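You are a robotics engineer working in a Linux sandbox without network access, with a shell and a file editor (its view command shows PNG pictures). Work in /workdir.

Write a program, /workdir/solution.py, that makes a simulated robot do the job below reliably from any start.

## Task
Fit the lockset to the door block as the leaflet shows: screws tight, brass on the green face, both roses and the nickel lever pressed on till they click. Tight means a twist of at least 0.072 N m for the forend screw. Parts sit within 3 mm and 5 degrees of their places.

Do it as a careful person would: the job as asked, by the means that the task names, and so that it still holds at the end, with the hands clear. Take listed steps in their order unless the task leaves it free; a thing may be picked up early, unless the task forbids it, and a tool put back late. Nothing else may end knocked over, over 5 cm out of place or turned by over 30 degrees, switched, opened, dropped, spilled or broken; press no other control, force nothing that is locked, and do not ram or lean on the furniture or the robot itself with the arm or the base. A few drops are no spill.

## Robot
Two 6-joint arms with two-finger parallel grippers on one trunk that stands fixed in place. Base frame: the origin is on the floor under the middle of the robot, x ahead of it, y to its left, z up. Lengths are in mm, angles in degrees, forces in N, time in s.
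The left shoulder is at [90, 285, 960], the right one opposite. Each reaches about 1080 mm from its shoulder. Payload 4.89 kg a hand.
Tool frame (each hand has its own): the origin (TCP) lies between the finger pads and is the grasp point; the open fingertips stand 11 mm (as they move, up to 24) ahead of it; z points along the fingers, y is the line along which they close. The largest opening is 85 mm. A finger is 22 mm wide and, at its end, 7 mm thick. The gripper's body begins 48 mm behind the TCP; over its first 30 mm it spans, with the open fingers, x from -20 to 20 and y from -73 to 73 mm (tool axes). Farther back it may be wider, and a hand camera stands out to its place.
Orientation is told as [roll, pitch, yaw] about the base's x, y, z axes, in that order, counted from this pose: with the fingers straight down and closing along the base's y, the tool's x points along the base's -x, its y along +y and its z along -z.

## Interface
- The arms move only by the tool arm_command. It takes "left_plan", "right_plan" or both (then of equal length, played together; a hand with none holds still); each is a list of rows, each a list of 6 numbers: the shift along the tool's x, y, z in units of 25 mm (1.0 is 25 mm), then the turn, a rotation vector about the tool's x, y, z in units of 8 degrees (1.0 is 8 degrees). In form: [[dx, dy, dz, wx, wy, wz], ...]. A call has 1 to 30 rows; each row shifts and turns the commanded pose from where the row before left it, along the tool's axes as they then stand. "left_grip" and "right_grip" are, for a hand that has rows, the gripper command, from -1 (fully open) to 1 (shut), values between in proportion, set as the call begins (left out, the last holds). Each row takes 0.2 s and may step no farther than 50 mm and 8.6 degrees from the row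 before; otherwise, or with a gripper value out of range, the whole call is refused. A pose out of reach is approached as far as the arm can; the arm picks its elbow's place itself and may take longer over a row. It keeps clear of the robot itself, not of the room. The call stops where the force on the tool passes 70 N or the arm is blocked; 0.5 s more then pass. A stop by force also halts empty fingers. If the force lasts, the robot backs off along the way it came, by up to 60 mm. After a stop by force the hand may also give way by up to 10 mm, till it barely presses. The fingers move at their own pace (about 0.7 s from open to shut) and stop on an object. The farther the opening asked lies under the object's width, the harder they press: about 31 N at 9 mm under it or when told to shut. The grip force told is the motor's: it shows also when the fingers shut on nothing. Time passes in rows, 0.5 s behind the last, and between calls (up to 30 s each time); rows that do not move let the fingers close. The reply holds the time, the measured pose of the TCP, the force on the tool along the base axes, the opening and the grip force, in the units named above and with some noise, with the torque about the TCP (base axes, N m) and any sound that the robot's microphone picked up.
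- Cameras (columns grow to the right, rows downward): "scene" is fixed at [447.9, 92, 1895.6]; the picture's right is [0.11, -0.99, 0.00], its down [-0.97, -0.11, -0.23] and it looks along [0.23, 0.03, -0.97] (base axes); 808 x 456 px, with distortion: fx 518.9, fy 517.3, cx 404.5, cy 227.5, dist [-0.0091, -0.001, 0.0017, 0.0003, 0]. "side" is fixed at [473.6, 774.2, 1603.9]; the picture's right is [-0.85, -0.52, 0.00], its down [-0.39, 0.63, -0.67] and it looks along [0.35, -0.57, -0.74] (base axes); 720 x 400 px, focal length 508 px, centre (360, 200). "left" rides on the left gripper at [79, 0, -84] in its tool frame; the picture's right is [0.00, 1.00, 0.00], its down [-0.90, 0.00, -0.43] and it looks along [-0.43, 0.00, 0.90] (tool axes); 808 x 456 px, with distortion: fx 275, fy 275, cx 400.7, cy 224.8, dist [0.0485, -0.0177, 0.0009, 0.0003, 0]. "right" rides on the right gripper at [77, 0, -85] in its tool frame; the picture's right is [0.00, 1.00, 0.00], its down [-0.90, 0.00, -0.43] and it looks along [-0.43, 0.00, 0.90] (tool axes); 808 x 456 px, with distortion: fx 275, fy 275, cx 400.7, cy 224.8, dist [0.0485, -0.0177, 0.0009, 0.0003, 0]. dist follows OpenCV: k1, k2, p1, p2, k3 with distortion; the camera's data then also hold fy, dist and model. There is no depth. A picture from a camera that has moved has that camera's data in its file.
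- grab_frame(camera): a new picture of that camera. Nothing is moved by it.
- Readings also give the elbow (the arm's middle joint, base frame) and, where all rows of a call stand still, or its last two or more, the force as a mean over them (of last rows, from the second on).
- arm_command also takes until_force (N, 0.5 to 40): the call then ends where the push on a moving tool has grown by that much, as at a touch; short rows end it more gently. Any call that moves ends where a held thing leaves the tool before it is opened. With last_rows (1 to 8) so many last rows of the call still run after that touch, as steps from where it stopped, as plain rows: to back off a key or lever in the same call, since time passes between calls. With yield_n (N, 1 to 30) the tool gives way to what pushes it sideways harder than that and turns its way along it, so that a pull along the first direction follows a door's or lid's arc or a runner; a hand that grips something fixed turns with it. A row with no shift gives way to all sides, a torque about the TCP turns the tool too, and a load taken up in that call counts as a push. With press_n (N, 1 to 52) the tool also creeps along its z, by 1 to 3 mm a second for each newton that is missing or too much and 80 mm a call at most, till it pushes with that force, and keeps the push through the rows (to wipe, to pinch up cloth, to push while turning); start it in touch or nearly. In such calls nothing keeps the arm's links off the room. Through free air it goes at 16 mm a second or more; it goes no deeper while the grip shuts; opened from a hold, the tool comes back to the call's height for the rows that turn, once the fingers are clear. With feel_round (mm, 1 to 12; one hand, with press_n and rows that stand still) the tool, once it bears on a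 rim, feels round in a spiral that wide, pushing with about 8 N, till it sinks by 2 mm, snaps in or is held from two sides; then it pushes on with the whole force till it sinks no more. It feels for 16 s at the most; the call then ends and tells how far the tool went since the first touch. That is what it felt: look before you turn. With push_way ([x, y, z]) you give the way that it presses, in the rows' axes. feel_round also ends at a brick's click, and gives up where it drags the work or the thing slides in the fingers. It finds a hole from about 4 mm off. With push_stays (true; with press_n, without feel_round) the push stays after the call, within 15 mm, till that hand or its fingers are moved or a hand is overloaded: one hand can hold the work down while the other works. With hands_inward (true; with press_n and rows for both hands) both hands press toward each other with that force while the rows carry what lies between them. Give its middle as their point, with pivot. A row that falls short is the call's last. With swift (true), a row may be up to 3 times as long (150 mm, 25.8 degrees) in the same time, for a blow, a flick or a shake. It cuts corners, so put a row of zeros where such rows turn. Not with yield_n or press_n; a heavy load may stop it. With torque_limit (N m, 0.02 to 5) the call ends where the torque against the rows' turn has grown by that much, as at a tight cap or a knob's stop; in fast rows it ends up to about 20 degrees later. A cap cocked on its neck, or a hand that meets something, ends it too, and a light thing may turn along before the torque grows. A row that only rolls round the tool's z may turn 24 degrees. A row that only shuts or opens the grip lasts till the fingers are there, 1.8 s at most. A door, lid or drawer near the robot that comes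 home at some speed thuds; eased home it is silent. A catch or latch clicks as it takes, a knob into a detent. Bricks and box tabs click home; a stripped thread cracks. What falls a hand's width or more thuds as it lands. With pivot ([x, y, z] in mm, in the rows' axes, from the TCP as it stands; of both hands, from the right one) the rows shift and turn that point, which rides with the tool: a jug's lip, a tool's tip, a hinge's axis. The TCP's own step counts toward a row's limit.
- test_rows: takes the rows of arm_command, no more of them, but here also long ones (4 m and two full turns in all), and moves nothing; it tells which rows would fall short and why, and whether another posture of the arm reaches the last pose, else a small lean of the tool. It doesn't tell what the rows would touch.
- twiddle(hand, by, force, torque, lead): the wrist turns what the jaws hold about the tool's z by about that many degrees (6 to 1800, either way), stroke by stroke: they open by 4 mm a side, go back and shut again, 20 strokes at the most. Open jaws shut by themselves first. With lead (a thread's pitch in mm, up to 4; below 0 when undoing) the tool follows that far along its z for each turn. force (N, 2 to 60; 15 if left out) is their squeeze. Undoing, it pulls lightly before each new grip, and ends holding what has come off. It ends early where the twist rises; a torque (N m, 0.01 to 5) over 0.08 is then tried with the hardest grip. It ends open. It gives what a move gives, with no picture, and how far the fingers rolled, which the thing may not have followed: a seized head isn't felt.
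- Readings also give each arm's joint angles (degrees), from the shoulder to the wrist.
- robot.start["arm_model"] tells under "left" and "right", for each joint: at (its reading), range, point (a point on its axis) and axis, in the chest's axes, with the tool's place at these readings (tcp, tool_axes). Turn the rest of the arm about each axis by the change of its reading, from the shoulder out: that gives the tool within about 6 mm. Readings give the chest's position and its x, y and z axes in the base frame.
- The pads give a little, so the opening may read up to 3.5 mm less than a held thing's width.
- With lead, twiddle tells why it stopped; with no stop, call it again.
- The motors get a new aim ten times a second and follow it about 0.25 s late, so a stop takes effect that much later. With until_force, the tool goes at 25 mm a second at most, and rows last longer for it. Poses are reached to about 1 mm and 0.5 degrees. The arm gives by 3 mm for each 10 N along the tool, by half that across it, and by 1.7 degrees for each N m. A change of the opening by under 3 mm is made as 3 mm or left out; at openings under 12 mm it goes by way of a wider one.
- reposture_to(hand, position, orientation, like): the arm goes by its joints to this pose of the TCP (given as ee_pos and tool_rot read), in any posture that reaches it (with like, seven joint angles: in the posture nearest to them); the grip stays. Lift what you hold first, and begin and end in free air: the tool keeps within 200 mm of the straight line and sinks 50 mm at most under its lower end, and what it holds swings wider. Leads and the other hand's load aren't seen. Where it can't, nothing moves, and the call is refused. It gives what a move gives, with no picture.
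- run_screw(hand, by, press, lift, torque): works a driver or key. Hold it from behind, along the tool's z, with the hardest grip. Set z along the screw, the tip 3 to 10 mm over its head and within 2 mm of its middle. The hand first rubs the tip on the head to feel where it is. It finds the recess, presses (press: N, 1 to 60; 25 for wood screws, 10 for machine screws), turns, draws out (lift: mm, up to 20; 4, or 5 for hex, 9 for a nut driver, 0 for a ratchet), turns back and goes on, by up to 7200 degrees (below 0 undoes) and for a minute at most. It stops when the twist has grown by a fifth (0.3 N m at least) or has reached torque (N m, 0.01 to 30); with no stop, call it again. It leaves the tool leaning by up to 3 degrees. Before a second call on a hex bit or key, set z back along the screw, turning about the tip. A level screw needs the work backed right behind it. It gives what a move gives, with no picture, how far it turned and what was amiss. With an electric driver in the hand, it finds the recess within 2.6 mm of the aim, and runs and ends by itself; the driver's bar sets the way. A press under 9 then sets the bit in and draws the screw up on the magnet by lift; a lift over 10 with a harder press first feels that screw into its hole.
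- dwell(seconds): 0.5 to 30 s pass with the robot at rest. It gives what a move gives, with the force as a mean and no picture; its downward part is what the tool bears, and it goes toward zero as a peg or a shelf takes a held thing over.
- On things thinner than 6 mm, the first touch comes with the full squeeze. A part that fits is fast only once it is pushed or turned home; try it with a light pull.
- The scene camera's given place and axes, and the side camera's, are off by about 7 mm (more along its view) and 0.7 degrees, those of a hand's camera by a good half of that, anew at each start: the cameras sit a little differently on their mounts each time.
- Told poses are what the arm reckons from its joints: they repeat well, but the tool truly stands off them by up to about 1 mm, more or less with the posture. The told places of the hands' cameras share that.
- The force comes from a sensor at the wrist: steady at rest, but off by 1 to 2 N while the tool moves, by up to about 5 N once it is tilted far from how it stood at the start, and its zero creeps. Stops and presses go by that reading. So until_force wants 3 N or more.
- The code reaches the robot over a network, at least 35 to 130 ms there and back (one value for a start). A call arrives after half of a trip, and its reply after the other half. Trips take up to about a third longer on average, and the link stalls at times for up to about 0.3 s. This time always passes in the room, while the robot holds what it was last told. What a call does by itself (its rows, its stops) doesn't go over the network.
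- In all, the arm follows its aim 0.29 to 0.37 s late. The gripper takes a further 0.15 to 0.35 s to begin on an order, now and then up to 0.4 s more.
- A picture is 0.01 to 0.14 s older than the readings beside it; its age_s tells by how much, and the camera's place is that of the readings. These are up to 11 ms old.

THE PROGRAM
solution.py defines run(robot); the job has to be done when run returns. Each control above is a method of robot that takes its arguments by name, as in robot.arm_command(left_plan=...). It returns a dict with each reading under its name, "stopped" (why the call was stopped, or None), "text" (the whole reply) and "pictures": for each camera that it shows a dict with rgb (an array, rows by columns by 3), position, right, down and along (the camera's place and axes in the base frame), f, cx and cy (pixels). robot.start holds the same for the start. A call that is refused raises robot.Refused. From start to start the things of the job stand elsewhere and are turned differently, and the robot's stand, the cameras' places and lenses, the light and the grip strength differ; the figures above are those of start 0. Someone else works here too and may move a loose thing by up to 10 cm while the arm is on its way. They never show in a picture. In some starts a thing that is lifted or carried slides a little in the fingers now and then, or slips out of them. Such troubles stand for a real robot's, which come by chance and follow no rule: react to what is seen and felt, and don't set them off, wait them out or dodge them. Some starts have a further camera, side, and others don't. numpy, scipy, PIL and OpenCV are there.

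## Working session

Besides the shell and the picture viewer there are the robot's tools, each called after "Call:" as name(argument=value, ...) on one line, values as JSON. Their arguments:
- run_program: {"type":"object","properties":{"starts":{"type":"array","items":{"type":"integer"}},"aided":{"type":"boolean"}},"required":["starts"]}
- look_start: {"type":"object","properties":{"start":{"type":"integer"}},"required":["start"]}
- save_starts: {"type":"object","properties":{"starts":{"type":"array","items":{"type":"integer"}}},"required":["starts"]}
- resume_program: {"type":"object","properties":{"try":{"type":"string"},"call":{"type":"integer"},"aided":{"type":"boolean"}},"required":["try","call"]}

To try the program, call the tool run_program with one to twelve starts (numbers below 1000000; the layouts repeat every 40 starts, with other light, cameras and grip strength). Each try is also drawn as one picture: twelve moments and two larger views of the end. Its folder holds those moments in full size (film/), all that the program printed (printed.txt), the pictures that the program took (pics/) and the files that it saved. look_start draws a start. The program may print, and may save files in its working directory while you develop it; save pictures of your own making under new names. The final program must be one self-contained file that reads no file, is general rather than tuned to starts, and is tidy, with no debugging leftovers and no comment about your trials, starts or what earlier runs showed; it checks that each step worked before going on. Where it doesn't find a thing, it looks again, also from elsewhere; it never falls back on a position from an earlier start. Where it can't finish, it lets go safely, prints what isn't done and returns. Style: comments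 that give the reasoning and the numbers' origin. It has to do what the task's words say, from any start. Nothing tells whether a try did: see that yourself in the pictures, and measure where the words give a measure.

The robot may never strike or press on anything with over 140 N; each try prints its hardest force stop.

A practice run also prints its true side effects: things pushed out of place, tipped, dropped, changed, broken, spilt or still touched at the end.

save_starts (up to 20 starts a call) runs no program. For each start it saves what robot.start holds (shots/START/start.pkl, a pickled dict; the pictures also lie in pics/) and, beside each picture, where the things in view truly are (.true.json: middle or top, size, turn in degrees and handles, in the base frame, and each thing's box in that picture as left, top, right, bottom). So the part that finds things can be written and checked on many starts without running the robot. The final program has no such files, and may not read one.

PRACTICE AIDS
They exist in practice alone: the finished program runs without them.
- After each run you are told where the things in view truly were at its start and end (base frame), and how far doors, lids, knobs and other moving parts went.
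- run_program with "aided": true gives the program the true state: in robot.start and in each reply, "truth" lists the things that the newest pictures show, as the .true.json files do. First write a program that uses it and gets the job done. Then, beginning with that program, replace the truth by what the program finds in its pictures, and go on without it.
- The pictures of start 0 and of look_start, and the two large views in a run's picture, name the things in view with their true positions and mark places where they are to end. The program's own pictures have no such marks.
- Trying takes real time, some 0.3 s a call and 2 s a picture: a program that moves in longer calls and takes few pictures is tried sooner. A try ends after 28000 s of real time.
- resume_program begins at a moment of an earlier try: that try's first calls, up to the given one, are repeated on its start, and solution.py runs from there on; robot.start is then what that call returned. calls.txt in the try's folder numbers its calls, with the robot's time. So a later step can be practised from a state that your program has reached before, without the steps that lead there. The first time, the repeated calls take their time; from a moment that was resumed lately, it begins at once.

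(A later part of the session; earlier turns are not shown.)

```bash
cd /workdir; cat tmp/r2.py; cat tmp/r3.py; cat tmp/ed.py; cat tmp/case.py; ls runs/085_start141 | head -50
```

```text
exec(open('r1.py').read().split('out=[]')[0])
d=load('085_start141'); ims=[]; ot=DOOR.at(d['state']['door'])
for n,pos in ((41,(959.7,-109.5,720.7)),(47,(885,-106.6,720.8)),(48,(885,-106.6,720.8)),(49,(885,-106.6,720.8))):
    p=pic(d,n); a=fit_lying(ROSE,shift(*pos),[p],ot,3.0); b=fit_lying(ROSE,shift(*pos)@FLIP,[p],ot,3.0)
    print(n,'down %.2f up %.2f'%(a.share,b.share),'ring',ring(a.pose,[p],ot),ring(b.pose,[p],ot),'glare',p.glare); ims.append(draw(p,[(ROSE,b.pose,RED)],ot,size=(400,360),margin=25,tag=f"p{n}"))
grid(ims,4)
from case import *
FLIP=shift(0,0,ROSE_HEIGHT)@turn(X,180)
CUP=Shape(ROSE.solids,ROSE.marks[1:]); BARE=Shape([bar((0,0,0),(0,0,PLATE),43.2)],[mark((0,0,PLATE),Z,13,13,True)])
def vote(sh,p,ps,ot):
    E=Edges(sh,p,ps,ot,p,np.ones(6),5); return (E.nearness(np.zeros(6),1.0)[0].max(1)-0.4).sum()
G=[];I=[]
for f in sorted(glob.glob('/workdir/runs/0[78]*/dump.pkl')):
    run=f.split('/')[-2]; d=load(run); door=d['state']['door']
    for k,c in enumerate(d['cases']):
        if 'rose' in c['part'] and c['kind'] in('gauge','inspect') and len(c['pics']):
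            c,sh,ps,ot=case(d,k)
            if c['kind']=='gauge':
                if c['share']>0.35: G.append((round(vote(CUP,c['fit'],ps,ot)-vote(CUP,c['fit']@FLIP,ps,ot),1),run,k,c['part'],round(c['share'],2),len(ps)))
            else:
                side=1 if 'brass' in c['part'] else -1; home=door@frame(SPINDLE+side*FACE*Y,side*Y,Z)
                b=fit(BARE,home,ps,(0.6,0.6,0.6,.7,.7,.7),ot); I.append((round(c['share']-b.share,2),run,k,c['part'],round(c['share'],2),round(b.share,2),b.count))
G.sort(); I.sort(); print(len(G),np.percentile([g[0] for g in G],[5,25,50])); [print(*g) for g in G[:10]]; print(len(I),np.percentile([g[0] for g in I],[10,25,50])); [print(*g) for g in I[:16]]
import re,os
os.chdir('/workdir/src')
def sub(f,a,b,n=1):
    s=open(f).read(); assert s.count(a)>=1,(f,a); open(f,'w').write(s.replace(a,b) if n==0 else s.replace(a,b,n))
def body(f,name,new):
    s=open(f).read(); m=re.search(r'^    def '+name+r'\(.*?(?=^    def |^    @|^\S|\Z)',s,re.S|re.M); assert m,name
    tail=re.search(r'\n*\Z',m.group(0)).group(0)
    open(f,'w').write(s[:m.start()]+(new.strip('\n')+tail if new else '')+s[m.end():])
P0,P1,P2,P3,P4,P5,P6,P7='p0_math.py p1_arm.py p2_parts.py p3_vision.py p4_motion.py p5_plan.py p6_eyes.py p7_job.py'.split()
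from v import *
def load(run):
    d=pickle.load(open(sorted(glob.glob(f'/workdir/runs/{run}*/dump.pkl'))[0],'rb')); return d
def pic(d,n,pose=None):
    h,shot,sol=d['shots'][n]; shot=dict(shot); shot['rgb']=cv2.imdecode(shot['rgb'],1)
    p=Picture(h,shot,[Solid(*x) for x in sol]); p.pose=p.told@d['state']['mounts'][h]
    if pose is not None: C=pose@inv(p.pose); p.pose=pose; p.robot_solids=[s.at(C) for s in p.robot_solids]
    return p
def case(d,k):
    c=d['cases'][k]; return c,Shape([Solid(*x) for x in c['shape'][0]],[Solid(*x) for x in c['shape'][1]]),[pic(d,n,P) for n,P in c['pics']],[Solid(*x) for x in c['others']]
if __name__=='__main__':
    d=load(sys.argv[1]); ims=[]
    for a in sys.argv[2:]:
        if a[0]=='p': ims.append(cv2.resize(bgr(pic(d,int(a[1:]))),(640,360))); continue
        c,sh,ps,ot=case(d,int(a))
        for p,(n,_) in zip(ps,c['pics']): ims.append(draw(p,[(sh,c['fit'],RED)],ot,size=(400,360),margin=25,tag=f"c{a} p{n} {c['share']:.2f}"))
    grid(ims,min(len(ims),4 if ims[0].shape[1]==400 else 2))
calls.txt
dump.pkl
film
film.png
log.txt
pics
printed.txt
solution.py
state1059.pkl
state1143.pkl
state395.pkl
state51.pkl
state691.pkl
state698.pkl
state74.pkl
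state767.pkl
state799.pkl
state822.pkl
state85.pkl
state886.pkl
state987.pkl
```

```bash
cd /workdir; W=200 ./lg 085_start141 690 830
```

```text
 690 1520 * r [702.8 -19.6 928.6] F [0.6, -1.0, 1.0] T -0.01 op 0.0 TOUCH
 691 1522 feel_head 0.04 top 904.82
 691 1522 > fit_part nickel rose
 691 1522 chain 15.4 r
 691 1522 > take nickel rose right G(w52 z[0.57, 0.0, -0.82] f1) [959.8 -109.8 720.2]
 693 1526 refit nickel rose c28 [pic41r] Fit([959.7 -109.5 720.7] 0.66 n148) E[2.7 0.5 0.7]
 697 1535 chain 21.1 r
 697 1535 > insert nickel rose
 698 1540 !! SLIP? right [799.1 -88.7 845.9] door [27.3 -69.3 -54.5] the held thing left the tool; the commanded pose is now the measured one None ['stopped in row 22 (right hand): the held'] 22
 698 1540 ! aim the nickel rose has slipped out of the right hand
 698 1540 ! insert the nickel rose has slipped out of the right hand
 698 1540 ! fit_part the nickel rose has slipped out of the right hand
 698 1540 > fit_part nickel rose
 702 1548 inspect c31 None 0.48 n101 [[883.0, -107.0, 725.0]]
 702 1548 stayed nickel rose = False
 702 1548 > find nickel rose
 709 1566 refit drilled block c32 [pic44r pic45r pic46r] Fit([681.8 -199.9 719.4] 0.85 n211) E[1.8 0.1 -0.6]
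 709 1566 refit thumbturn cylinder c33 [pic44r pic45r pic46r] Fit([613.1 -132. 764.8] 0.72 n77) E[1.1 -0. -1.2]
 713 1578 remeasure [885.1 -107.4 720.4] [pic47r pic48r] Fit([884.7 -106.7 720.2] 0.82 n195) tilt 0.2 E[1.7 0.3 0.2]
 713 1578 seek nickel rose 5 [884.7 -106.7 720.2] E[1.7 0.3 0.2]
 713 1578 chain 21.1 r
 713 1578 > take nickel rose right G(w52 z[0.57, 0.0, -0.82] f1) [884.7 -106.7 720.2]
 717 1589 refit slotted block c34 [pic49r] Fit([945. 43. 721.3] 0.53 n150) E[99.6 -100.2 1.3]
 717 1589 refit nickel rose c35 [pic49r] Fit([885. -106.6 720.8] 0.65 n148) E[2. 0.3 0.8]
 721 1597 chain 21.1 r
 721 1597 > insert nickel rose
 725 1608 gauge c38 [pic50l pic51r] 0.70 n205 step [-0.7 1.3 -2.5 0.1 -0. -0.2] rel [0.2 1.4 19.1 -0.2 -0.1 -0.7] E[1.9 0.4 0.2]
 729 1618 * r [797.9 -76.5 845.3] F [-4.0, -3.8, 0.7] T -0.28 op 51.1 TOUCH
 729 1618 push nickel rose [801.5 -40.4 844.5] 8 = 7.0
 730 1619 * r [798. -76.1 845.2] F [-4.3, -3.5, 0.4] T -0.31 op 50.7 TOUCH
 730 1619 push nickel rose [801.5 -40.4 844.5] 10 = 6.6
 731 1637 * r [799.1 -72.6 843.9] F [-3.8, -10.0, 2.6] T -0.37 op 50.3 the right tool went since the first touch: [0.8, 3.4, -1.6]
 732 1638 * r [799. -71.9 843.8] F [-4.0, -4.4, 1.2] T -0.37 op 50.3 TOUCH
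 732 1638 push nickel rose [801.5 -40.4 844.5] 8 = 2.4
 733 1639 push nickel rose [801.5 -40.4 844.5] 24.0 = 0.9
 736 1647 > press_on nickel rose left 36.0
 741 1662 * l [791.8 -66.2 859.6] F [12.6, -34.8, -4.6] T -0.5 op 22.6 
 747 1676 inspect c41 -0.0 0.44 n186 E[58.9 3.5 85.4] [[743.0, -50.0, 758.0]]
 747 1676 > press_on nickel rose left 36.0
 751 1688 * l [791.9 -66. 859.8] F [11.1, -35.3, -5.5] T -0.59 op 22.6 
 757 1701 inspect c44 -0.0 0.45 n177 E[58.9 3.5 85.4] [[743.0, -50.0, 758.0]]
 757 1701 > press_on nickel rose left 36.0
 761 1714 * l [791.6 -66.1 860.1] F [8.9, -35.7, -4.9] T -0.42 op 21.8 
 767 1727 inspect c47 -0.4 0.45 n170 E[58.9 3.9 85.4] [[743.0, -50.0, 758.0]]
 767 1727 > fit_part thumbturn cylinder
 767 1727 chain 21.0 r
 767 1727 > take thumbturn cylinder right G(w28 z[0.0, -0.64, -0.77] f1) [612.8 -131. 765. ]
 771 1739 refit drilled block c48 [pic58r] Fit([683.7 -201.6 719.5] 0.89 n122) E[3.7 -1.6 -0.5]
 771 1739 refit nickel lever c49 [pic58r] Fit([695.1 -309.4 728.2] 0.77 n64) E[3.1 0.2 -1. ]
 771 1739 refit thumbturn cylinder c50 [pic58r] Fit([613.4 -132. 766.8] 0.73 n152) E[1.5 -0.1 0.8]
 775 1746 chain 21.0 r
 775 1746 > insert thumbturn cylinder
 779 1760 gauge c53 [pic59l pic60r] 0.68 n466 step [0.6 -1.4 -5.1 -2.1 -0.1 0.6] rel [2.1 -0.5 55.6 -2.1 0.1 0.7] E[1.9 1. 0.5]
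 786 1778 gauge c56 [pic61l pic62r] 0.65 n450 step [0.1 -0.5 0.1 0.2 0.2 0.3] rel [1.6 -0. 61.5 0.1 0.3 0.1] E[2.4 0. 0.3]
 792 1796 * r [743.7 -83.4 851.1] F [-3.6, -3.8, -0.9] T -0.23 op 28.1 TOUCH
 792 1796 push thumbturn cylinder [744. -40.5 843.4] 8 = 0.4
 793 1797 push thumbturn cylinder [744. -40.5 843.4] 14 = 0.3
 799 1808 inspect c59 0.2 0.58 n242 E[1.9 0.4 1.4] [[743.0, -33.0, 842.0]]
 799 1808 > fit_part brass rose
 799 1808 chain 21.1 l
 799 1808 > take brass rose left G(w52 z[0.57, 0.0, -0.82] f1) [716.7 378. 720. ]
 803 1818 refit slotted block c60 [pic65l] Fit([846.4 144.1 720.4] 0.95 n78) E[1.3 1.2 0.4]
 803 1818 refit brass rose c61 [pic65l] Fit([717.4 378. 719.7] 0.95 n148) E[1.4 1. -0.3]
 807 1826 chain 21.1 l
 807 1826 > insert brass rose
 811 1837 gauge c64 [pic66r pic67l] 0.75 n256 step [-1.9 -0.6 0.6 0.6 0.1 0.1] rel [-0.5 -0.9 20.8 0.9 -0.1 0.6] E[2.3 0.4 0.4]
 815 1849 * l [799.1 30.7 844.1] F [-0.7, 0.0, 1.3] T 0.21 op 50.3 TOUCH
 815 1849 push brass rose [800.8 3.1 843.6] 8 = 1.6
 816 1850 * l [799.2 28.1 844.1] F [-2.0, 17.7, 0.3] T 0.33 op 50.3 heard: snap
 816 1850 push brass rose [800.8 3.1 843.6] 24.0 = -1.0
 822 1863 inspect c67 0.1 0.89 n195 E[1.9 0.8 0.4] [[800.0, 7.0, 843.0]]
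 822 1863 > fit_part brass lever
 824 1869 refit slotted block c68 [pic70l] Fit([846.5 144.5 719.7] 0.98 n106) E[1.4 1.5 -0.3]
 824 1869 > slide slotted block arr arr
 824 1869 > take slotted block left G(w60 z[0.0, 0.0, -1.0] f1) [846.5 144.5 719.7]
 827 1879 refit brass lever c69 [pic71l] Fit([618.6 208.3 728.7] 0.93 n65) E[1.5 1.8 -0.3]
 827 1879 refit slotted block c70 [pic71l] Fit([846.9 144.3 719.7] 0.96 n156) E[1.7 1.3 -0.3]
```

```bash
cd /workdir; ls runs/085_start149; W=200 ./lg 085_start149 | awk '$1>=700' | head -170
```

```text
calls.txt
dump.pkl
film
film.png
log.txt
pics
printed.txt
solution.py
state1035.pkl
state1065.pkl
state1078.pkl
state1113.pkl
state1150.pkl
state1181.pkl
state1196.pkl
state1227.pkl
state1258.pkl
state1283.pkl
state1294.pkl
state1325.pkl
state439.pkl
state55.pkl
state747.pkl
state776.pkl
state81.pkl
state914.pkl
state922.pkl
state967.pkl
 727 1467 ratchet 0.5 16 0.18 = False n 16 hops 31 lean 0.0 door 900.82 low 0.01..0.39 fxy 2.6 g 37.8 [123.0]
 731 1473 * l [752.9 80.7 925.1] F [-0.4, -1.9, 1.1] T 0.0 op 14.4 TOUCH
 740 1488 * l [752.3 81.2 925.4] F [0.3, -2.2, 0.8] T -0.06 op 8.8 the torque grew by the amount asked; the commanded pose is now the measured one
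 743 1490 ratchet 0.5 3 0.09 = True n 1 hops 3 lean 0.0 door 900.78 low 0.51..0.51 fxy 2.2 g 37.7 [123.0]
 746 1496 * l [752.6 80.9 928.4] F [-0.2, -2.0, 0.9] T -0.01 op 0.0 TOUCH
 747 1497 feel_head 0.03 top 904.62
 747 1497 > fit_part nickel rose
 747 1497 chain -0.1 l
 747 1497 > take nickel rose left G(w52 z[-0.57, 0.0, -0.82] f1) [893.5 176.4 719.9]
 749 1503 refit slotted block c29 [pic37l] Fit([892.8 271.1 720.2] 0.00 n0) E[0.8 2.1 0.2]
 749 1503 refit thumbturn cylinder c30 [pic37l] Fit([695.9 134.3 766.2] 0.74 n85) E[0.9 2.3 0.2]
 749 1503 refit brass rose c31 [pic37l] Fit([982. 163.2 718.8] 0.91 n69) E[1. 1.2 -1.2]
 749 1503 refit nickel rose c32 [pic37l] Fit([893.3 175.9 720.1] 0.93 n72) E[0.3 1.9 0.1]
 753 1511 chain -0.1 l
 753 1511 > insert nickel rose
 758 1526 gauge c35 [pic38r pic39l] 0.74 n163 step [-0.3 -0.5 -1.3 0.7 -0.1 0.8] rel [-1.6 0.4 20.6 0.6 0.1 0.8] E[0.9 1.2 -0.5]
 763 1539 * l [847.6 31.3 846.9] F [-1.8, -4.0, -1.0] T -0.07 op 52.0 TOUCH
 763 1539 push nickel rose [851.2 60.7 845. ] 8 = 1.4
 764 1540 push nickel rose [851.2 60.7 845. ] 24.0 = -2.1
 766 1543 > press_on nickel rose left 36.0
 769 1550 * l [843.8 25.7 854.9] F [-0.8, -4.9, -0.3] T 0.12 op 22.1 TOUCH
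 770 1552 * l [842.5 28. 855.4] F [7.6, -35.6, -4.4] T -0.2 op 22.3 heard: snap
 776 1564 inspect c38 0.5 0.76 n196 E[1. 0.3 -0.1] [[850.0, 53.0, 843.0]]
 776 1564 > fit_part thumbturn cylinder
 776 1564 chain 1.6 l
 776 1564 > take thumbturn cylinder left G(w28 z[0.0, 0.94, -0.34] f1) [696.3 133.9 765.2]
 779 1572 refit drilled block c39 [pic42l] Fit([571.9 -79.5 719.9] 0.63 n120) E[-158.1 20.5 -0.1]
 779 1572 refit thumbturn cylinder c40 [pic42l] Fit([695.4 132.5 766.1] 0.78 n144) E[0.4 0.5 0.1]
 783 1579 chain 1.6 l
 783 1579 > insert thumbturn cylinder
 788 1596 gauge c43 [pic43r pic44l] 0.71 n316 step [-0.1 0.9 -0.6 2.8 0.5 0.3] rel [0.1 1.2 60.8 2.9 0.8 0.5] E[1. 1.1 0.3]
 790 1605 ! aim the thumbturn cylinder is not so held that it can be put home
 790 1605 ! insert the thumbturn cylinder is not so held that it can be put home
 790 1605 ! fit_part the thumbturn cylinder is not so held that it can be put home
 790 1605 > fit_part thumbturn cylinder
 790 1605 chain -20.1 lrl
 790 1605 > hand_over thumbturn cylinder right G(w17 z[-1.0, 0.0, 0.0] f0) [762.4 -27.4 881.2]
 792 1608 gauge c44 [pic45l] 0.72 n151 step [-0. 0.2 0.7 0.3 0.2 0.3] rel [31.7 -38.9 86.1 55.1 -26.3 -8.8] E[0.3 1.2 0. ]
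 796 1616 gauge c45 [pic46l pic47r] 0.63 n306 step [-0.2 0.4 -1.9 -0. 0. 0.7] rel [32.4 -36.9 85.8 55.1 -26.8 -8.5] E[-0.4 2.5 -2. ]
 801 1623 chain -8.4 rl
 801 1623 > hand_over thumbturn cylinder left G(w28 z[0.0, -0.94, -0.34] f1) [738.3 262.5 868.2]
 804 1636 gauge c46 [pic48r] 0.70 n253 step [1.4 0.7 1.5 0.3 -0.8 -0.9] rel [-58.5 27.4 -204.5 -45.3 -145.6 22.8] E[0.2 -0.3 0.5]
 807 1640 gauge c47 [pic49r pic50l] 0.60 n515 step [0.4 -0.3 0.7 0.1 0.6 2.5] rel [-59.3 27. -205.1 -48.5 -144.2 23.5] E[-0.6 0.3 1.1]
 812 1648 chain 1.6 l
 812 1648 > insert thumbturn cylinder
 819 1674 gauge c50 [pic51r pic52l] 0.65 n380 step [-0.1 -2.6 0.3 -3.1 -0.7 0.4] rel [1.3 -3.6 60.3 -3.1 -0.5 -0.1] E[0.4 0.6 -0.2]
 820 1682 ! aim the thumbturn cylinder is not so held that it can be put home
 820 1682 ! insert the thumbturn cylinder is not so held that it can be put home
 820 1682 ! fit_part the thumbturn cylinder is not so held that it can be put home
 820 1682 > fit_part thumbturn cylinder
 820 1682 chain -20.1 lrl
 820 1682 > hand_over thumbturn cylinder right G(w30 z[0.0, 1.0, 0.0] f0) [737. -353.8 893. ]
 822 1688 gauge c51 [pic53l] 0.64 n232 step [-0.2 -0.5 -0.1 0.3 -0.3 0.7] rel [-56.7 49.7 413. -66.8 -48.3 70.2] E[1.6 0.1 0.7]
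 826 1693 gauge c52 [pic54l pic55r] 0.68 n460 step [0.5 1.7 0.5 -1.1 0.5 0.6] rel [-57. 50.4 411.5 -68.5 -48.4 70.3] E[1.3 1.4 1.4]
 831 1701 chain -8.4 rl
 831 1701 > hand_over thumbturn cylinder left G(w28 z[0.0, -0.94, -0.34] f1) [737. -353.8 893. ]
 833 1702 gauge c53 [pic56r] 0.69 n285 step [1.6 -1. 1.4 0.9 0.7 -0.2] rel [-57.7 51.9 413.8 -66.7 -47.7 69.3] E[0.5 0.3 1.8]
 836 1703 gauge c54 [pic57r pic58l] 0.64 n517 step [0.1 1.3 -0.9 -1.1 0.2 0.2] rel [-57.1 51.9 412.3 -67.8 -48.3 69. ] E[1.1 1.7 0.7]
 841 1711 chain 1.6 l
 841 1711 > insert thumbturn cylinder
 846 1731 gauge c57 [pic59r pic60l] 0.66 n382 step [-0.1 -3.2 0.1 -3.6 -0.8 0. ] rel [1.7 -5. 61.3 -4.2 -1.1 -0. ] E[0.9 0.6 -0.8]
 848 1739 ! aim the thumbturn cylinder is not so held that it can be put home
 848 1739 ! insert the thumbturn cylinder is not so held that it can be put home
 848 1739 ! fit_part the thumbturn cylinder is not so held that it can be put home
 848 1739 > fit_part thumbturn cylinder
 848 1739 chain -20.1 lrl
 848 1739 > hand_over thumbturn cylinder right G(w30 z[0.0, 1.0, 0.0] f0) [737. -353.8 893. ]
 850 1744 gauge c58 [pic61l] 0.68 n232 step [-0.1 0.2 0.2 -0.3 -0.2 0.8] rel [-56.4 48.3 412.8 -67.2 -48.9 70. ] E[0.9 0.2 1.3]
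 854 1750 gauge c59 [pic62l pic63r] 0.65 n458 step [0.4 1.6 0.1 -0.9 0.5 0.9] rel [-56.6 48.2 411.2 -68.6 -48.7 70. ] E[0.7 1.6 1.2]
 859 1758 chain -8.4 rl
 859 1758 > hand_over thumbturn cylinder left G(w28 z[0.0, -0.94, -0.34] f1) [737. -353.8 893. ]
 861 1759 gauge c60 [pic64r] 0.70 n282 step [1.5 -0.5 1.9 1.8 0.5 -0.5] rel [-58.6 52. 414. -65.7 -46.9 69.1] E[0.6 0.3 0.9]
 864 1760 gauge c61 [pic65r pic66l] 0.64 n543 step [0.2 1.4 -1. -1.4 0.3 0.1] rel [-58. 52.1 412.3 -67. -47.6 68.6] E[1.2 1.7 0.9]
 869 1768 chain 1.6 l
 869 1768 > insert thumbturn cylinder
 874 1788 gauge c64 [pic67r pic68l] 0.64 n384 step [0.1 -2.9 -0.9 -2. -0.7 0.3] rel [1. -3.1 60.2 -2.4 -0.6 0.2] E[1.1 0.7 -0.6]
 876 1797 ! aim the thumbturn cylinder is not so held that it can be put home
 876 1797 ! insert the thumbturn cylinder is not so held that it can be put home
 876 1797 ! fit_part the thumbturn cylinder is not so held that it can be put home
 876 1797 > fit_part thumbturn cylinder
 876 1797 chain -20.1 lrl
 876 1797 > hand_over thumbturn cylinder right G(w30 z[0.0, 1.0, 0.0] f0) [737. -353.8 893. ]
 878 1802 gauge c65 [pic69l] 0.63 n232 step [-0.2 0.1 0.1 -0. -0.3 0.7] rel [-57.7 48.9 412.6 -67.3 -48.8 70.3] E[1.5 0.3 1. ]
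 882 1807 gauge c66 [pic70l pic71r] 0.67 n458 step [0.3 1.4 0.2 -0.8 0.3 1. ] rel [-57.8 48.8 411.2 -68.6 -48.7 70.8] E[1.5 0.7 0.9]
 887 1815 chain -8.4 rl
 887 1815 > hand_over thumbturn cylinder left G(w28 z[0.0, -0.94, -0.34] f1) [737. -353.8 893. ]
 889 1816 gauge c67 [pic72r] 0.68 n290 step [1.4 -0.6 1.9 0.8 0.6 -0.2] rel [-57.6 52.2 413.3 -66.6 -48. 69.5] E[0.6 -0.2 1.1]
 892 1818 gauge c68 [pic73r pic74l] 0.65 n519 step [0.1 1.1 -0.7 -1. 0.2 0.2] rel [-57.3 52.2 412.1 -67.6 -48.4 69.3] E[1. 0.8 1.1]
 897 1825 chain 1.6 l
 897 1825 > insert thumbturn cylinder
 902 1845 gauge c71 [pic75r pic76l] 0.63 n378 step [0.3 -1.1 -0.1 0.9 -0.4 -0.3] rel [2.6 -1. 60.2 0.5 -0.7 -0.2] E[0.7 0.7 -0.1]
 907 1861 * l [793.3 28.7 859.1] F [-1.2, -3.6, -3.9] T -0.03 op 28.1 TOUCH
 907 1861 push thumbturn cylinder [793.6 59.5 843.5] 8 = 0.6
 908 1862 * l [793.4 28.8 859.5] F [-1.1, -4.2, -4.1] T -0.04 op 28.1 TOUCH
 908 1862 push thumbturn cylinder [793.6 59.5 843.5] 14 = 0.7
 914 1872 inspect c74 0.5 0.63 n254 E[1. 0.4 0.9] [[793.0, 67.0, 842.0]]
 914 1872 > fit_part brass rose
 914 1872 chain 21.1 l
 914 1872 > take brass rose left G(w52 z[-0.57, 0.0, -0.82] f1) [982.6 163.5 718.6]
 917 1879 refit brass rose c75 [pic79l] Fit([982. 163.7 719.6] 0.91 n72) E[1. 1.7 -0.4]
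 921 1886 chain 21.1 l
 921 1886 > insert brass rose
 922 1889 !! SLIP? left [987.6 202.7 829.8] door [166.4 121.9 -70.1] the held thing left the tool; the commanded pose is now the measured one snap ['stopped in row 8 (left hand): the held t'] 30
 922 1889 ! aim the brass rose has slipped out of the left hand
 922 1889 ! insert the brass rose has slipped out of the left hand
 922 1889 ! fit_part the brass rose has slipped out of the left hand
 922 1889 > fit_part brass rose
 922 1889 stayed brass rose = False
 922 1889 > find brass rose
 930 1910 refit slotted block c76 [pic80l pic81l pic82r] Fit([893.4 271.1 720.2] 0.89 n287) E[1.3 2.2 0.2]
 936 1936 remeasure [1023.1 198.4 719.1] [pic83l pic84l] Fit([1022.8 199.3 720.8] 0.90 n198) tilt 0.2 E[0.8 2.3 0.8]
 936 1936 seek brass rose 5 [1022.8 199.3 720.8] E[0.8 2.3 0.8]
 936 1936 chain 21.1 l
 936 1936 > take brass rose left G(w52 z[0.57, 0.0, -0.82] f1) [1022.8 199.3 720.8]
 939 1943 refit brass rose c77 [pic85l] Fit([1024.6 198.9 720.1] 0.91 n149) E[2.6 1.9 0.1]
 943 1950 chain 21.1 l
 943 1950 > insert brass rose
 948 1963 gauge c80 [pic86r pic87l] 0.80 n194 step [-1.9 -1. 0.6 -0.4 -0. 0.1] rel [-2.3 -1.3 21.7 -0.7 0.1 0.1] E[1.7 0.7 -0.6]
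 954 1976 * l [850. 130.8 844.2] F [1.6, -2.2, 0.9] T -0.11 op 51.6 TOUCH
 954 1976 push brass rose [851. 103.3 843.1] 8 = 1.5
 955 1978 push brass rose [851. 103.3 843.1] 24.0 = -1.8
 957 1982 > press_on brass rose left 36.0
 960 1992 * l [851.5 139.5 851.9] F [1.2, -1.7, 1.2] T -0.17 op 21.6 TOUCH
 961 1995 * l [852.4 137.3 852.7] F [-3.3, 35.2, 2.2] T -0.33 op 19.6 heard: snap
 962 1996 * l [851.4 142. 851.9] F [0.8, -3.7, 1.0] T -0.09 op 22.1 the held thing left the tool; the commanded pose is now the measured one
 967 2007 inspect c83 0.3 0.84 n186 E[1.1 1.3 -0.1] [[850.0, 107.0, 843.0]]
 967 2007 > fit_part brass lever
 969 2012 refit slotted block c84 [pic90l] Fit([892.8 271.2 719.6] 0.98 n106) E[0.8 2.3 -0.4]
 969 2012 > slide slotted block arr arr
 969 2012 > take slotted block left G(w60 z[0.0, 0.0, -1.0] f1) [892.8 271.2 719.6]
 972 2020 refit slotted block c85 [pic91l] Fit([893.9 270.5 719.4] 0.96 n162) E[1.9 1.5 -0.6]
 977 2028 > put slotted block [897.1 303.8 720.2]
 978 2030 * l [842.9 313. 760.4] F [0.2, -3.0, 0.2] T 0.04 op 60.0 TOUCH
 982 2036 refit slotted block c86 [pic92l] Fit([896.3 304.4 719.8] 0.98 n106) E[0.3 2.4 -0.2]
 982 2036 chain -2.3 lrl
 982 2036 > take brass lever left G(w19 z[-0.42, 0.91, 0.0] f0) [674.2 370.2 728. ]
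 985 2043 refit brass lever c87 [pic93l] Fit([673.6 370. 728.4] 0.83 n227) E[0.6 1.6 -1.1]
 989 2050 chain -2.3 lrl
 989 2050 > hand_over brass lever right G(w19 z[0.0, -1.0, 0.0] f0) [651.7 -206.3 880.5]
 991 2057 gauge c88 [pic94l] 0.62 n266 step [0.4 5.3 -0. -0.7 -0. -1. ] rel [-37.2 195.5 -324.1 -22.9 87.6 -144.8] E[-0.4 2.8 1.2]
 995 2063 gauge c89 [pic95l pic96r] 0.67 n406 step [0. 0.5 0.1 4.7 0.3 2.4] rel [-37. 195.3 -324.3 -19.9 81. -146.2] E[2.2 -0.3 0.8]
1000 2071 chain 10.0 rl
1000 2071 > hand_over brass lever left G(w19 z[1.0, 0.0, 0.0] f1) [755.2 -167. 885.1]
1002 2078 gauge c90 [pic97r] 0.76 n102 step [-3.1 -1. -0.6 0.7 -0.1 -1.3] rel [-43.6 95.2 -277. -91.8 30.3 26.8] E[-0.1 0.9 0.9]
1005 2082 gauge c91 [pic98r pic99l] 0.81 n320 step [0.3 1.1 -0.4 -0. -0.3 -1.3] rel [-44. 94.7 -277.9 -92.1 29. 26.2] E[0.1 0.8 0.6]
1010 2089 chain 22.0 l
1010 2089 > insert brass lever
1016 2108 gauge c94 [pic100r pic101l] 0.79 n451 step [5.8 0. -0.3 -0.1 -2.9 -0.1] rel [4.2 1.2 101.9 -0.5 -3. -0.1] E[0.2 0.8 -0.5]
1023 2125 gauge c97 [pic102r pic103l] 0.74 n443 step [-0.2 0.3 0.5 0.1 -0.1 0.1] rel [-0.4 -0.9 100.7 0.1 -0. 0. ] E[1. 1.3 -0.2]
1028 2142 * l [850.3 154.4 857.1] F [-0.7, -1.8, -3.0] T -0.07 op 18.8 TOUCH
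1028 2142 push brass lever [850. 113.3 843.3] 8 = 0.6
1029 2144 push brass lever [850. 113.3 843.3] 14 = 0.6
1035 2155 inspect c100 0.7 0.86 n219 E[1.1 2.2 0.4] [[850.0, 96.0, 797.0]]
1035 2155 > fit_part nickel lever
1035 2155 chain 1.2 rlr
1035 2155 > take nickel lever right G(w18 z[0.0, -1.0, 0.0] f0) [891. -275.9 730.2]
1039 2167 refit nickel lever c101 [pic106r] Fit([891.3 -275.6 729.7] 0.73 n128) E[0.9 -0.7 -0.1]
1043 2174 chain 1.2 rlr
1043 2174 > hand_over nickel lever left G(w19 z[0.0, 0.0, -1.0] f0) [843.7 -92.6 784.6]
1045 2176 gauge c102 [pic107r] 0.80 n170 step [-0.5 0.6 0.3 -0. 0.6 -0.6] rel [57.2 -5.7 141.4 78.3 -79.4 4.4] E[0.6 0.8 -0.9]
1049 2184 gauge c103 [pic108r pic109l] 0.72 n277 step [-0. 0.2 0.1 0.2 -0.5 1.3] rel [57.3 -5.2 141.8 78.2 -80.9 4.8] E[0.1 -0.4 -0. ]
1054 2192 chain 11.2 lr
1054 2192 > hand_over nickel lever right G(w19 z[0.94, 0.0, -0.34] f1) [912.7 -132.1 801.7]
1057 2202 gauge c104 [pic110l] 0.76 n93 step [0.2 0.5 -1.5 -0. -2. -0.2] rel [41.9 62.4 181. -122.6 -71.6 94.7] E[1.1 1.1 0.1]
1061 2210 gauge c105 [pic111l pic112r] 0.64 n229 step [-2.2 -1.5 2.7 -0.3 2. 0.8] rel [38.5 61. 182.5 -124.6 -70.6 92.4] E[0.3 0.2 1.7]
1065 2216 !! SLIP? left [921.2 -79. 853.3] door [100.3 -159.9 -46.6] the held thing left the tool; the commanded pose is now the measured one snap ['stopped in row 1 (right hand): the held '] 1
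1065 2216 ! hand_over the nickel lever has slipped out of the right hand
1065 2216 ! fit_part the nickel lever has slipped out of the right hand
1065 2216 > fit_part nickel lever
1065 2216 stayed nickel lever = False
```

```bash
cd /workdir; W=200 ./lg 085_start149 1060 1200 | head -90; sed -n '1058,1070p' runs/085_start149/calls.txt | cut -c1-300; cat runs/085_start149/printed.txt | tail -20
```

```text
1061 2210 gauge c105 [pic111l pic112r] 0.64 n229 step [-2.2 -1.5 2.7 -0.3 2. 0.8] rel [38.5 61. 182.5 -124.6 -70.6 92.4] E[0.3 0.2 1.7]
1065 2216 !! SLIP? left [921.2 -79. 853.3] door [100.3 -159.9 -46.6] the held thing left the tool; the commanded pose is now the measured one snap ['stopped in row 1 (right hand): the held '] 1
1065 2216 ! hand_over the nickel lever has slipped out of the right hand
1065 2216 ! fit_part the nickel lever has slipped out of the right hand
1065 2216 > fit_part nickel lever
1065 2216 stayed nickel lever = False
1065 2216 > find nickel lever
1073 2235 refit tool block c106 [pic113l pic114l pic115l] Fit([1055.2 -238. 717.1] 0.65 n279) E[1.7 1. -3.2]
1073 2235 refit drilled block c107 [pic113l pic114l pic115l] Fit([731.5 -97.4 720.2] 0.93 n358) E[1.5 2.6 0.2]
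1078 2252 remeasure [1092.1 -130.9 729.3] [pic116l pic117l] Fit([1093.4 -131. 730.4] 0.74 n177) tilt 90.1 E[2. 2.7 1.1]
1078 2252 seek nickel lever 5 [1093.4 -131. 730.4] E[2. 2.7 1.1]
1078 2252 chain -inf 
1078 2252 > make_room nickel lever
1078 2252 > slide slotted block [] []
1078 2252 ! slide the slotted block cannot be slid
1078 2252 > slide tool block arr arr
1078 2252 ! slide the tool block cannot be slid
1078 2252 ! make_room no hand can get at the nickel lever
1078 2252 ! fit_part no hand can get at the nickel lever
1078 2252 > fit_part nickel lever
1078 2252 stayed nickel lever = False
1078 2252 > find nickel lever
1086 2278 refit tool block c108 [pic118l pic119l pic120r] Fit([1053.7 -237.5 718.9] 0.68 n469) E[1.6 0.4 -1. ]
1086 2278 refit drilled block c109 [pic118l pic119l pic120r] Fit([730.9 -100.5 719.3] 0.88 n88) E[0.9 -0.5 -0.7]
1090 2289 remeasure [1093.9 -131.2 730.2] [pic121r pic122r] Fit([1093.2 -134. 729.7] 0.66 n196) tilt 90.2 E[1.7 -0.3 0.2]
1095 2303 remeasure [918.3 29.5 935.2] [pic123r pic124l] Fit([1031.5 -34.9 820.5] 0.39 n112) tilt 42.0 E[-56.9 72.2 137.1]
1100 2320 remeasure [1054.3 -74.7 730.6] [pic125l pic126r] Fit([1094.1 -133.1 727.4] 0.65 n208) tilt 90.0 E[2.4 0.5 -1.5]
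1100 2320 seek nickel lever 9 None 
1109 2348 remeasure [894.4 8.6 730.1] [pic129r pic130r] Fit([943.6 -34.9 729.9] 0.38 n270) tilt 90.0 E[-176.8 76.1 0.8]
1113 2356 remeasure [1052.9 -121. 922.3] [pic131r pic132r] Fit([1098.6 -134.3 729.3] 0.66 n72) tilt 90.0 E[6.6 -0.8 0.3]
1113 2356 seek nickel lever 15 None 
1113 2356 chain -inf 
1113 2356 > make_room nickel lever
1113 2356 > slide slotted block [] []
1113 2356 ! slide the slotted block cannot be slid
1113 2356 > slide tool block [] []
1113 2356 ! slide the tool block cannot be slid
1113 2356 ! make_room no hand can get at the nickel lever
1113 2356 ! fit_part no hand can get at the nickel lever
1113 2356 > fit_part nickel lever
1113 2356 stayed nickel lever = False
1113 2356 > find nickel lever
1120 2372 refit tool block c110 [pic133r pic134r pic135r] Fit([1053.7 -238.8 716.8] 0.65 n487) E[0.8 -0.2 -3.4]
1120 2372 refit drilled block c111 [pic133r pic134r pic135r] Fit([730.7 -100. 719.1] 0.96 n47) E[0.7 -0. -0.9]
1124 2383 remeasure [1093.6 -133.8 729.5] [pic136r pic137r] Fit([1093. -133.7 730.3] 0.70 n195) tilt 90.2 E[1.6 0. 0.6]
1129 2396 remeasure [1113.9 -45.7 729.6] [pic138r pic139r] Fit([1093. -133.7 729.6] 0.70 n210) tilt 90.1 E[1.6 -0. 0.2]
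1134 2408 remeasure [940.4 56.1 729.6] [pic140r pic141r] Fit([939.9 56.7 729.2] 0.44 n172) tilt 90.0 E[-180.5 111.9 0.4]
1134 2408 seek nickel lever 9 None 
1143 2436 remeasure [829.4 197. 729.4] [pic144l pic145l] Fit([829.9 196.9 729.7] 0.45 n245) tilt 90.1 E[-290.6 252.2 0.6]
1150 2458 remeasure [1114.4 -45.3 728.4] [pic146r pic147r] Fit([1092.6 -133.4 730.1] 0.69 n214) tilt 90.2 E[1.3 0.3 0.3]
1150 2458 seek nickel lever 15 None 
1150 2458 chain -inf 
1150 2458 > make_room nickel lever
1150 2458 > slide slotted block [] []
1150 2458 ! slide the slotted block cannot be slid
1150 2458 > slide tool block [] []
1150 2458 ! slide the tool block cannot be slid
1150 2458 ! make_room no hand can get at the nickel lever
1150 2458 ! fit_part no hand can get at the nickel lever
1150 2458 > fit_part nickel lever
1150 2458 stayed nickel lever = False
1150 2458 > find nickel lever
1158 2478 refit tool block c112 [pic148r pic149r pic150r] Fit([1053.5 -239.1 716.9] 0.65 n481) E[0.7 -0.2 -3.4]
1158 2478 refit drilled block c113 [pic148r pic149r pic150r] Fit([730.8 -100. 719.1] 0.96 n48) E[0.8 -0. -0.9]
1162 2489 remeasure [1093.4 -133.5 729.7] [pic151r pic152r] Fit([1092.9 -133.7 730.2] 0.71 n227) tilt 90.2 E[1.6 0. 0.5]
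1167 2501 remeasure [1113.9 -44.6 729.7] [pic153r pic154r] Fit([1093.2 -133.6 729.8] 0.70 n210) tilt 90.1 E[1.7 0.1 0.4]
1172 2513 remeasure [940.4 55.9 729.8] [pic155r pic156r] Fit([937.9 56.7 729.4] 0.45 n169) tilt 90.0 E[-182.6 111.9 0.4]
1172 2513 seek nickel lever 9 None 
1181 2541 remeasure [572.4 -113.3 729.3] [pic159l pic160l] Fit([566. -88.8 729.5] 0.54 n200) tilt 90.0 E[-481.4 -51.4 0.5]
1181 2541 seek nickel lever 13 None 
1181 2541 chain -inf 
1181 2541 > make_room nickel lever
1181 2541 > slide slotted block [] []
1181 2541 ! slide the slotted block cannot be slid
1181 2541 > slide tool block arr arr
1181 2541 ! slide the tool block cannot be slid
1181 2541 ! make_room no hand can get at the nickel lever
1181 2541 ! fit_part no hand can get at the nickel lever
1181 2541 > fit_part nickel lever
1181 2541 stayed nickel lever = False
1181 2541 > find nickel lever
1188 2561 refit tool block c114 [pic161l pic162l pic163r] Fit([1053. -236.4 719.9] 0.67 n747) E[1.6 1.5 -0.1]
1192 2572 remeasure [1094.1 -131.2 729.8] [pic164r pic165r] Fit([1093.2 -133.7 730.6] 0.69 n230) tilt 90.2 E[1.7 0. 0.8]
1196 2582 remeasure [1031.1 -117.6 745.2] [pic166r pic167r] Fit([1093. -133.6 729.6] 0.73 n192) tilt 90.0 E[1.3 0. 0.5]
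1196 2582 seek nickel lever 7 [1093. -133.6 729.6] E[1.3 0. 0.5]
1196 2582 chain -inf 
1196 2582 > make_room nickel lever
1196 2582 > slide slotted block [] []
1196 2582 ! slide the slotted block cannot be slid
1196 2582 > slide tool block [] []
1058 2208.8 s arm_command
1059 2209.6 s arm_command
1060 2209.7 s grab_frame
1061 2209.8 s grab_frame
1062 2210.9 s arm_command
1063 2213.4 s arm_command
1064 2214.8 s arm_command
1065 2215.8 s arm_command
1066 2221.6 s arm_command
1067 2223.4 s arm_command
1068 2223.5 s grab_frame
1069 2230.4 s arm_command
1070 2231.5 s arm_command
Trouble: the thumbturn cylinder is not so held that it can be put home.
Trouble: the thumbturn cylinder is not so held that it can be put home.
Trouble: the thumbturn cylinder is not so held that it can be put home.
Trouble: the thumbturn cylinder is not so held that it can be put home.
Trouble: the brass rose has slipped out of the left hand.
Trouble: the nickel lever has slipped out of the right hand.
Trouble: no hand can get at the nickel lever.
Trouble: no hand can get at the nickel lever.
Trouble: no hand can get at the nickel lever.
Trouble: no hand can get at the nickel lever.
Trouble: no hand can get at the nickel lever.
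Trouble: no hand can get at the nickel lever.
Trouble: no hand can get at the nickel lever.
Trouble: no hand can get at the nickel lever.
Trouble: no hand can get at the nickel lever.
Trouble: no hand can get at the nickel lever.
Trouble: no hand can get at the nickel lever.
LEFT ['nickel lever'] time 3063.9 calls 1363 pics 239 cpu 268
OFF ['nickel leverE[-224.   104.1   68.4]'] grip 38.6 MB 508
```

```bash
cd /workdir; grep -E '^10(5[4-9]|6[0-6]) ' runs/085_start149/log.txt | cut -c1-260; cd tmp; python case.py 085_start149 p111 p112 p116 p121
```

```text
1054   2192  chain 11.2 lr
1054   2192  > hand_over nickel lever right G(w19 z[0.94, 0.0, -0.34] f1) [ 912.7 -132.1  801.7]
1057   2202   gauge c104 [pic110l] 0.76 n93 step [ 0.2  0.5 -1.5 -0.  -2.  -0.2] rel [  41.9   62.4  181.  -122.6  -71.6   94.7] E[1.1 1.1 0.1]
1061   2210   gauge c105 [pic111l pic112r] 0.64 n229 step [-2.2 -1.5  2.7 -0.3  2.   0.8] rel [  38.5   61.   182.5 -124.6  -70.6   92.4] E[0.3 0.2 1.7]
1064   2215   grip right 0 = 18.8
1065   2216    !! SLIP? left [921.2 -79.  853.3] door [ 100.3 -159.9  -46.6] stopped in row 1 (right hand): the held thing left the tool; the commanded pose is now the measured one snap ['stopped in row 1 (right hand): the held '] 1
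1065   2216    ! grip the nickel lever has slipped out of the right hand
1065   2216   ! hand_over the nickel lever has slipped out of the right hand
1065   2216  ! fit_part the nickel lever has slipped out of the right hand
1065   2216 > fit_part nickel lever
1065   2216  > clear_way nickel lever
1065   2216  stayed nickel lever = False
1065   2216  > find nickel lever
```

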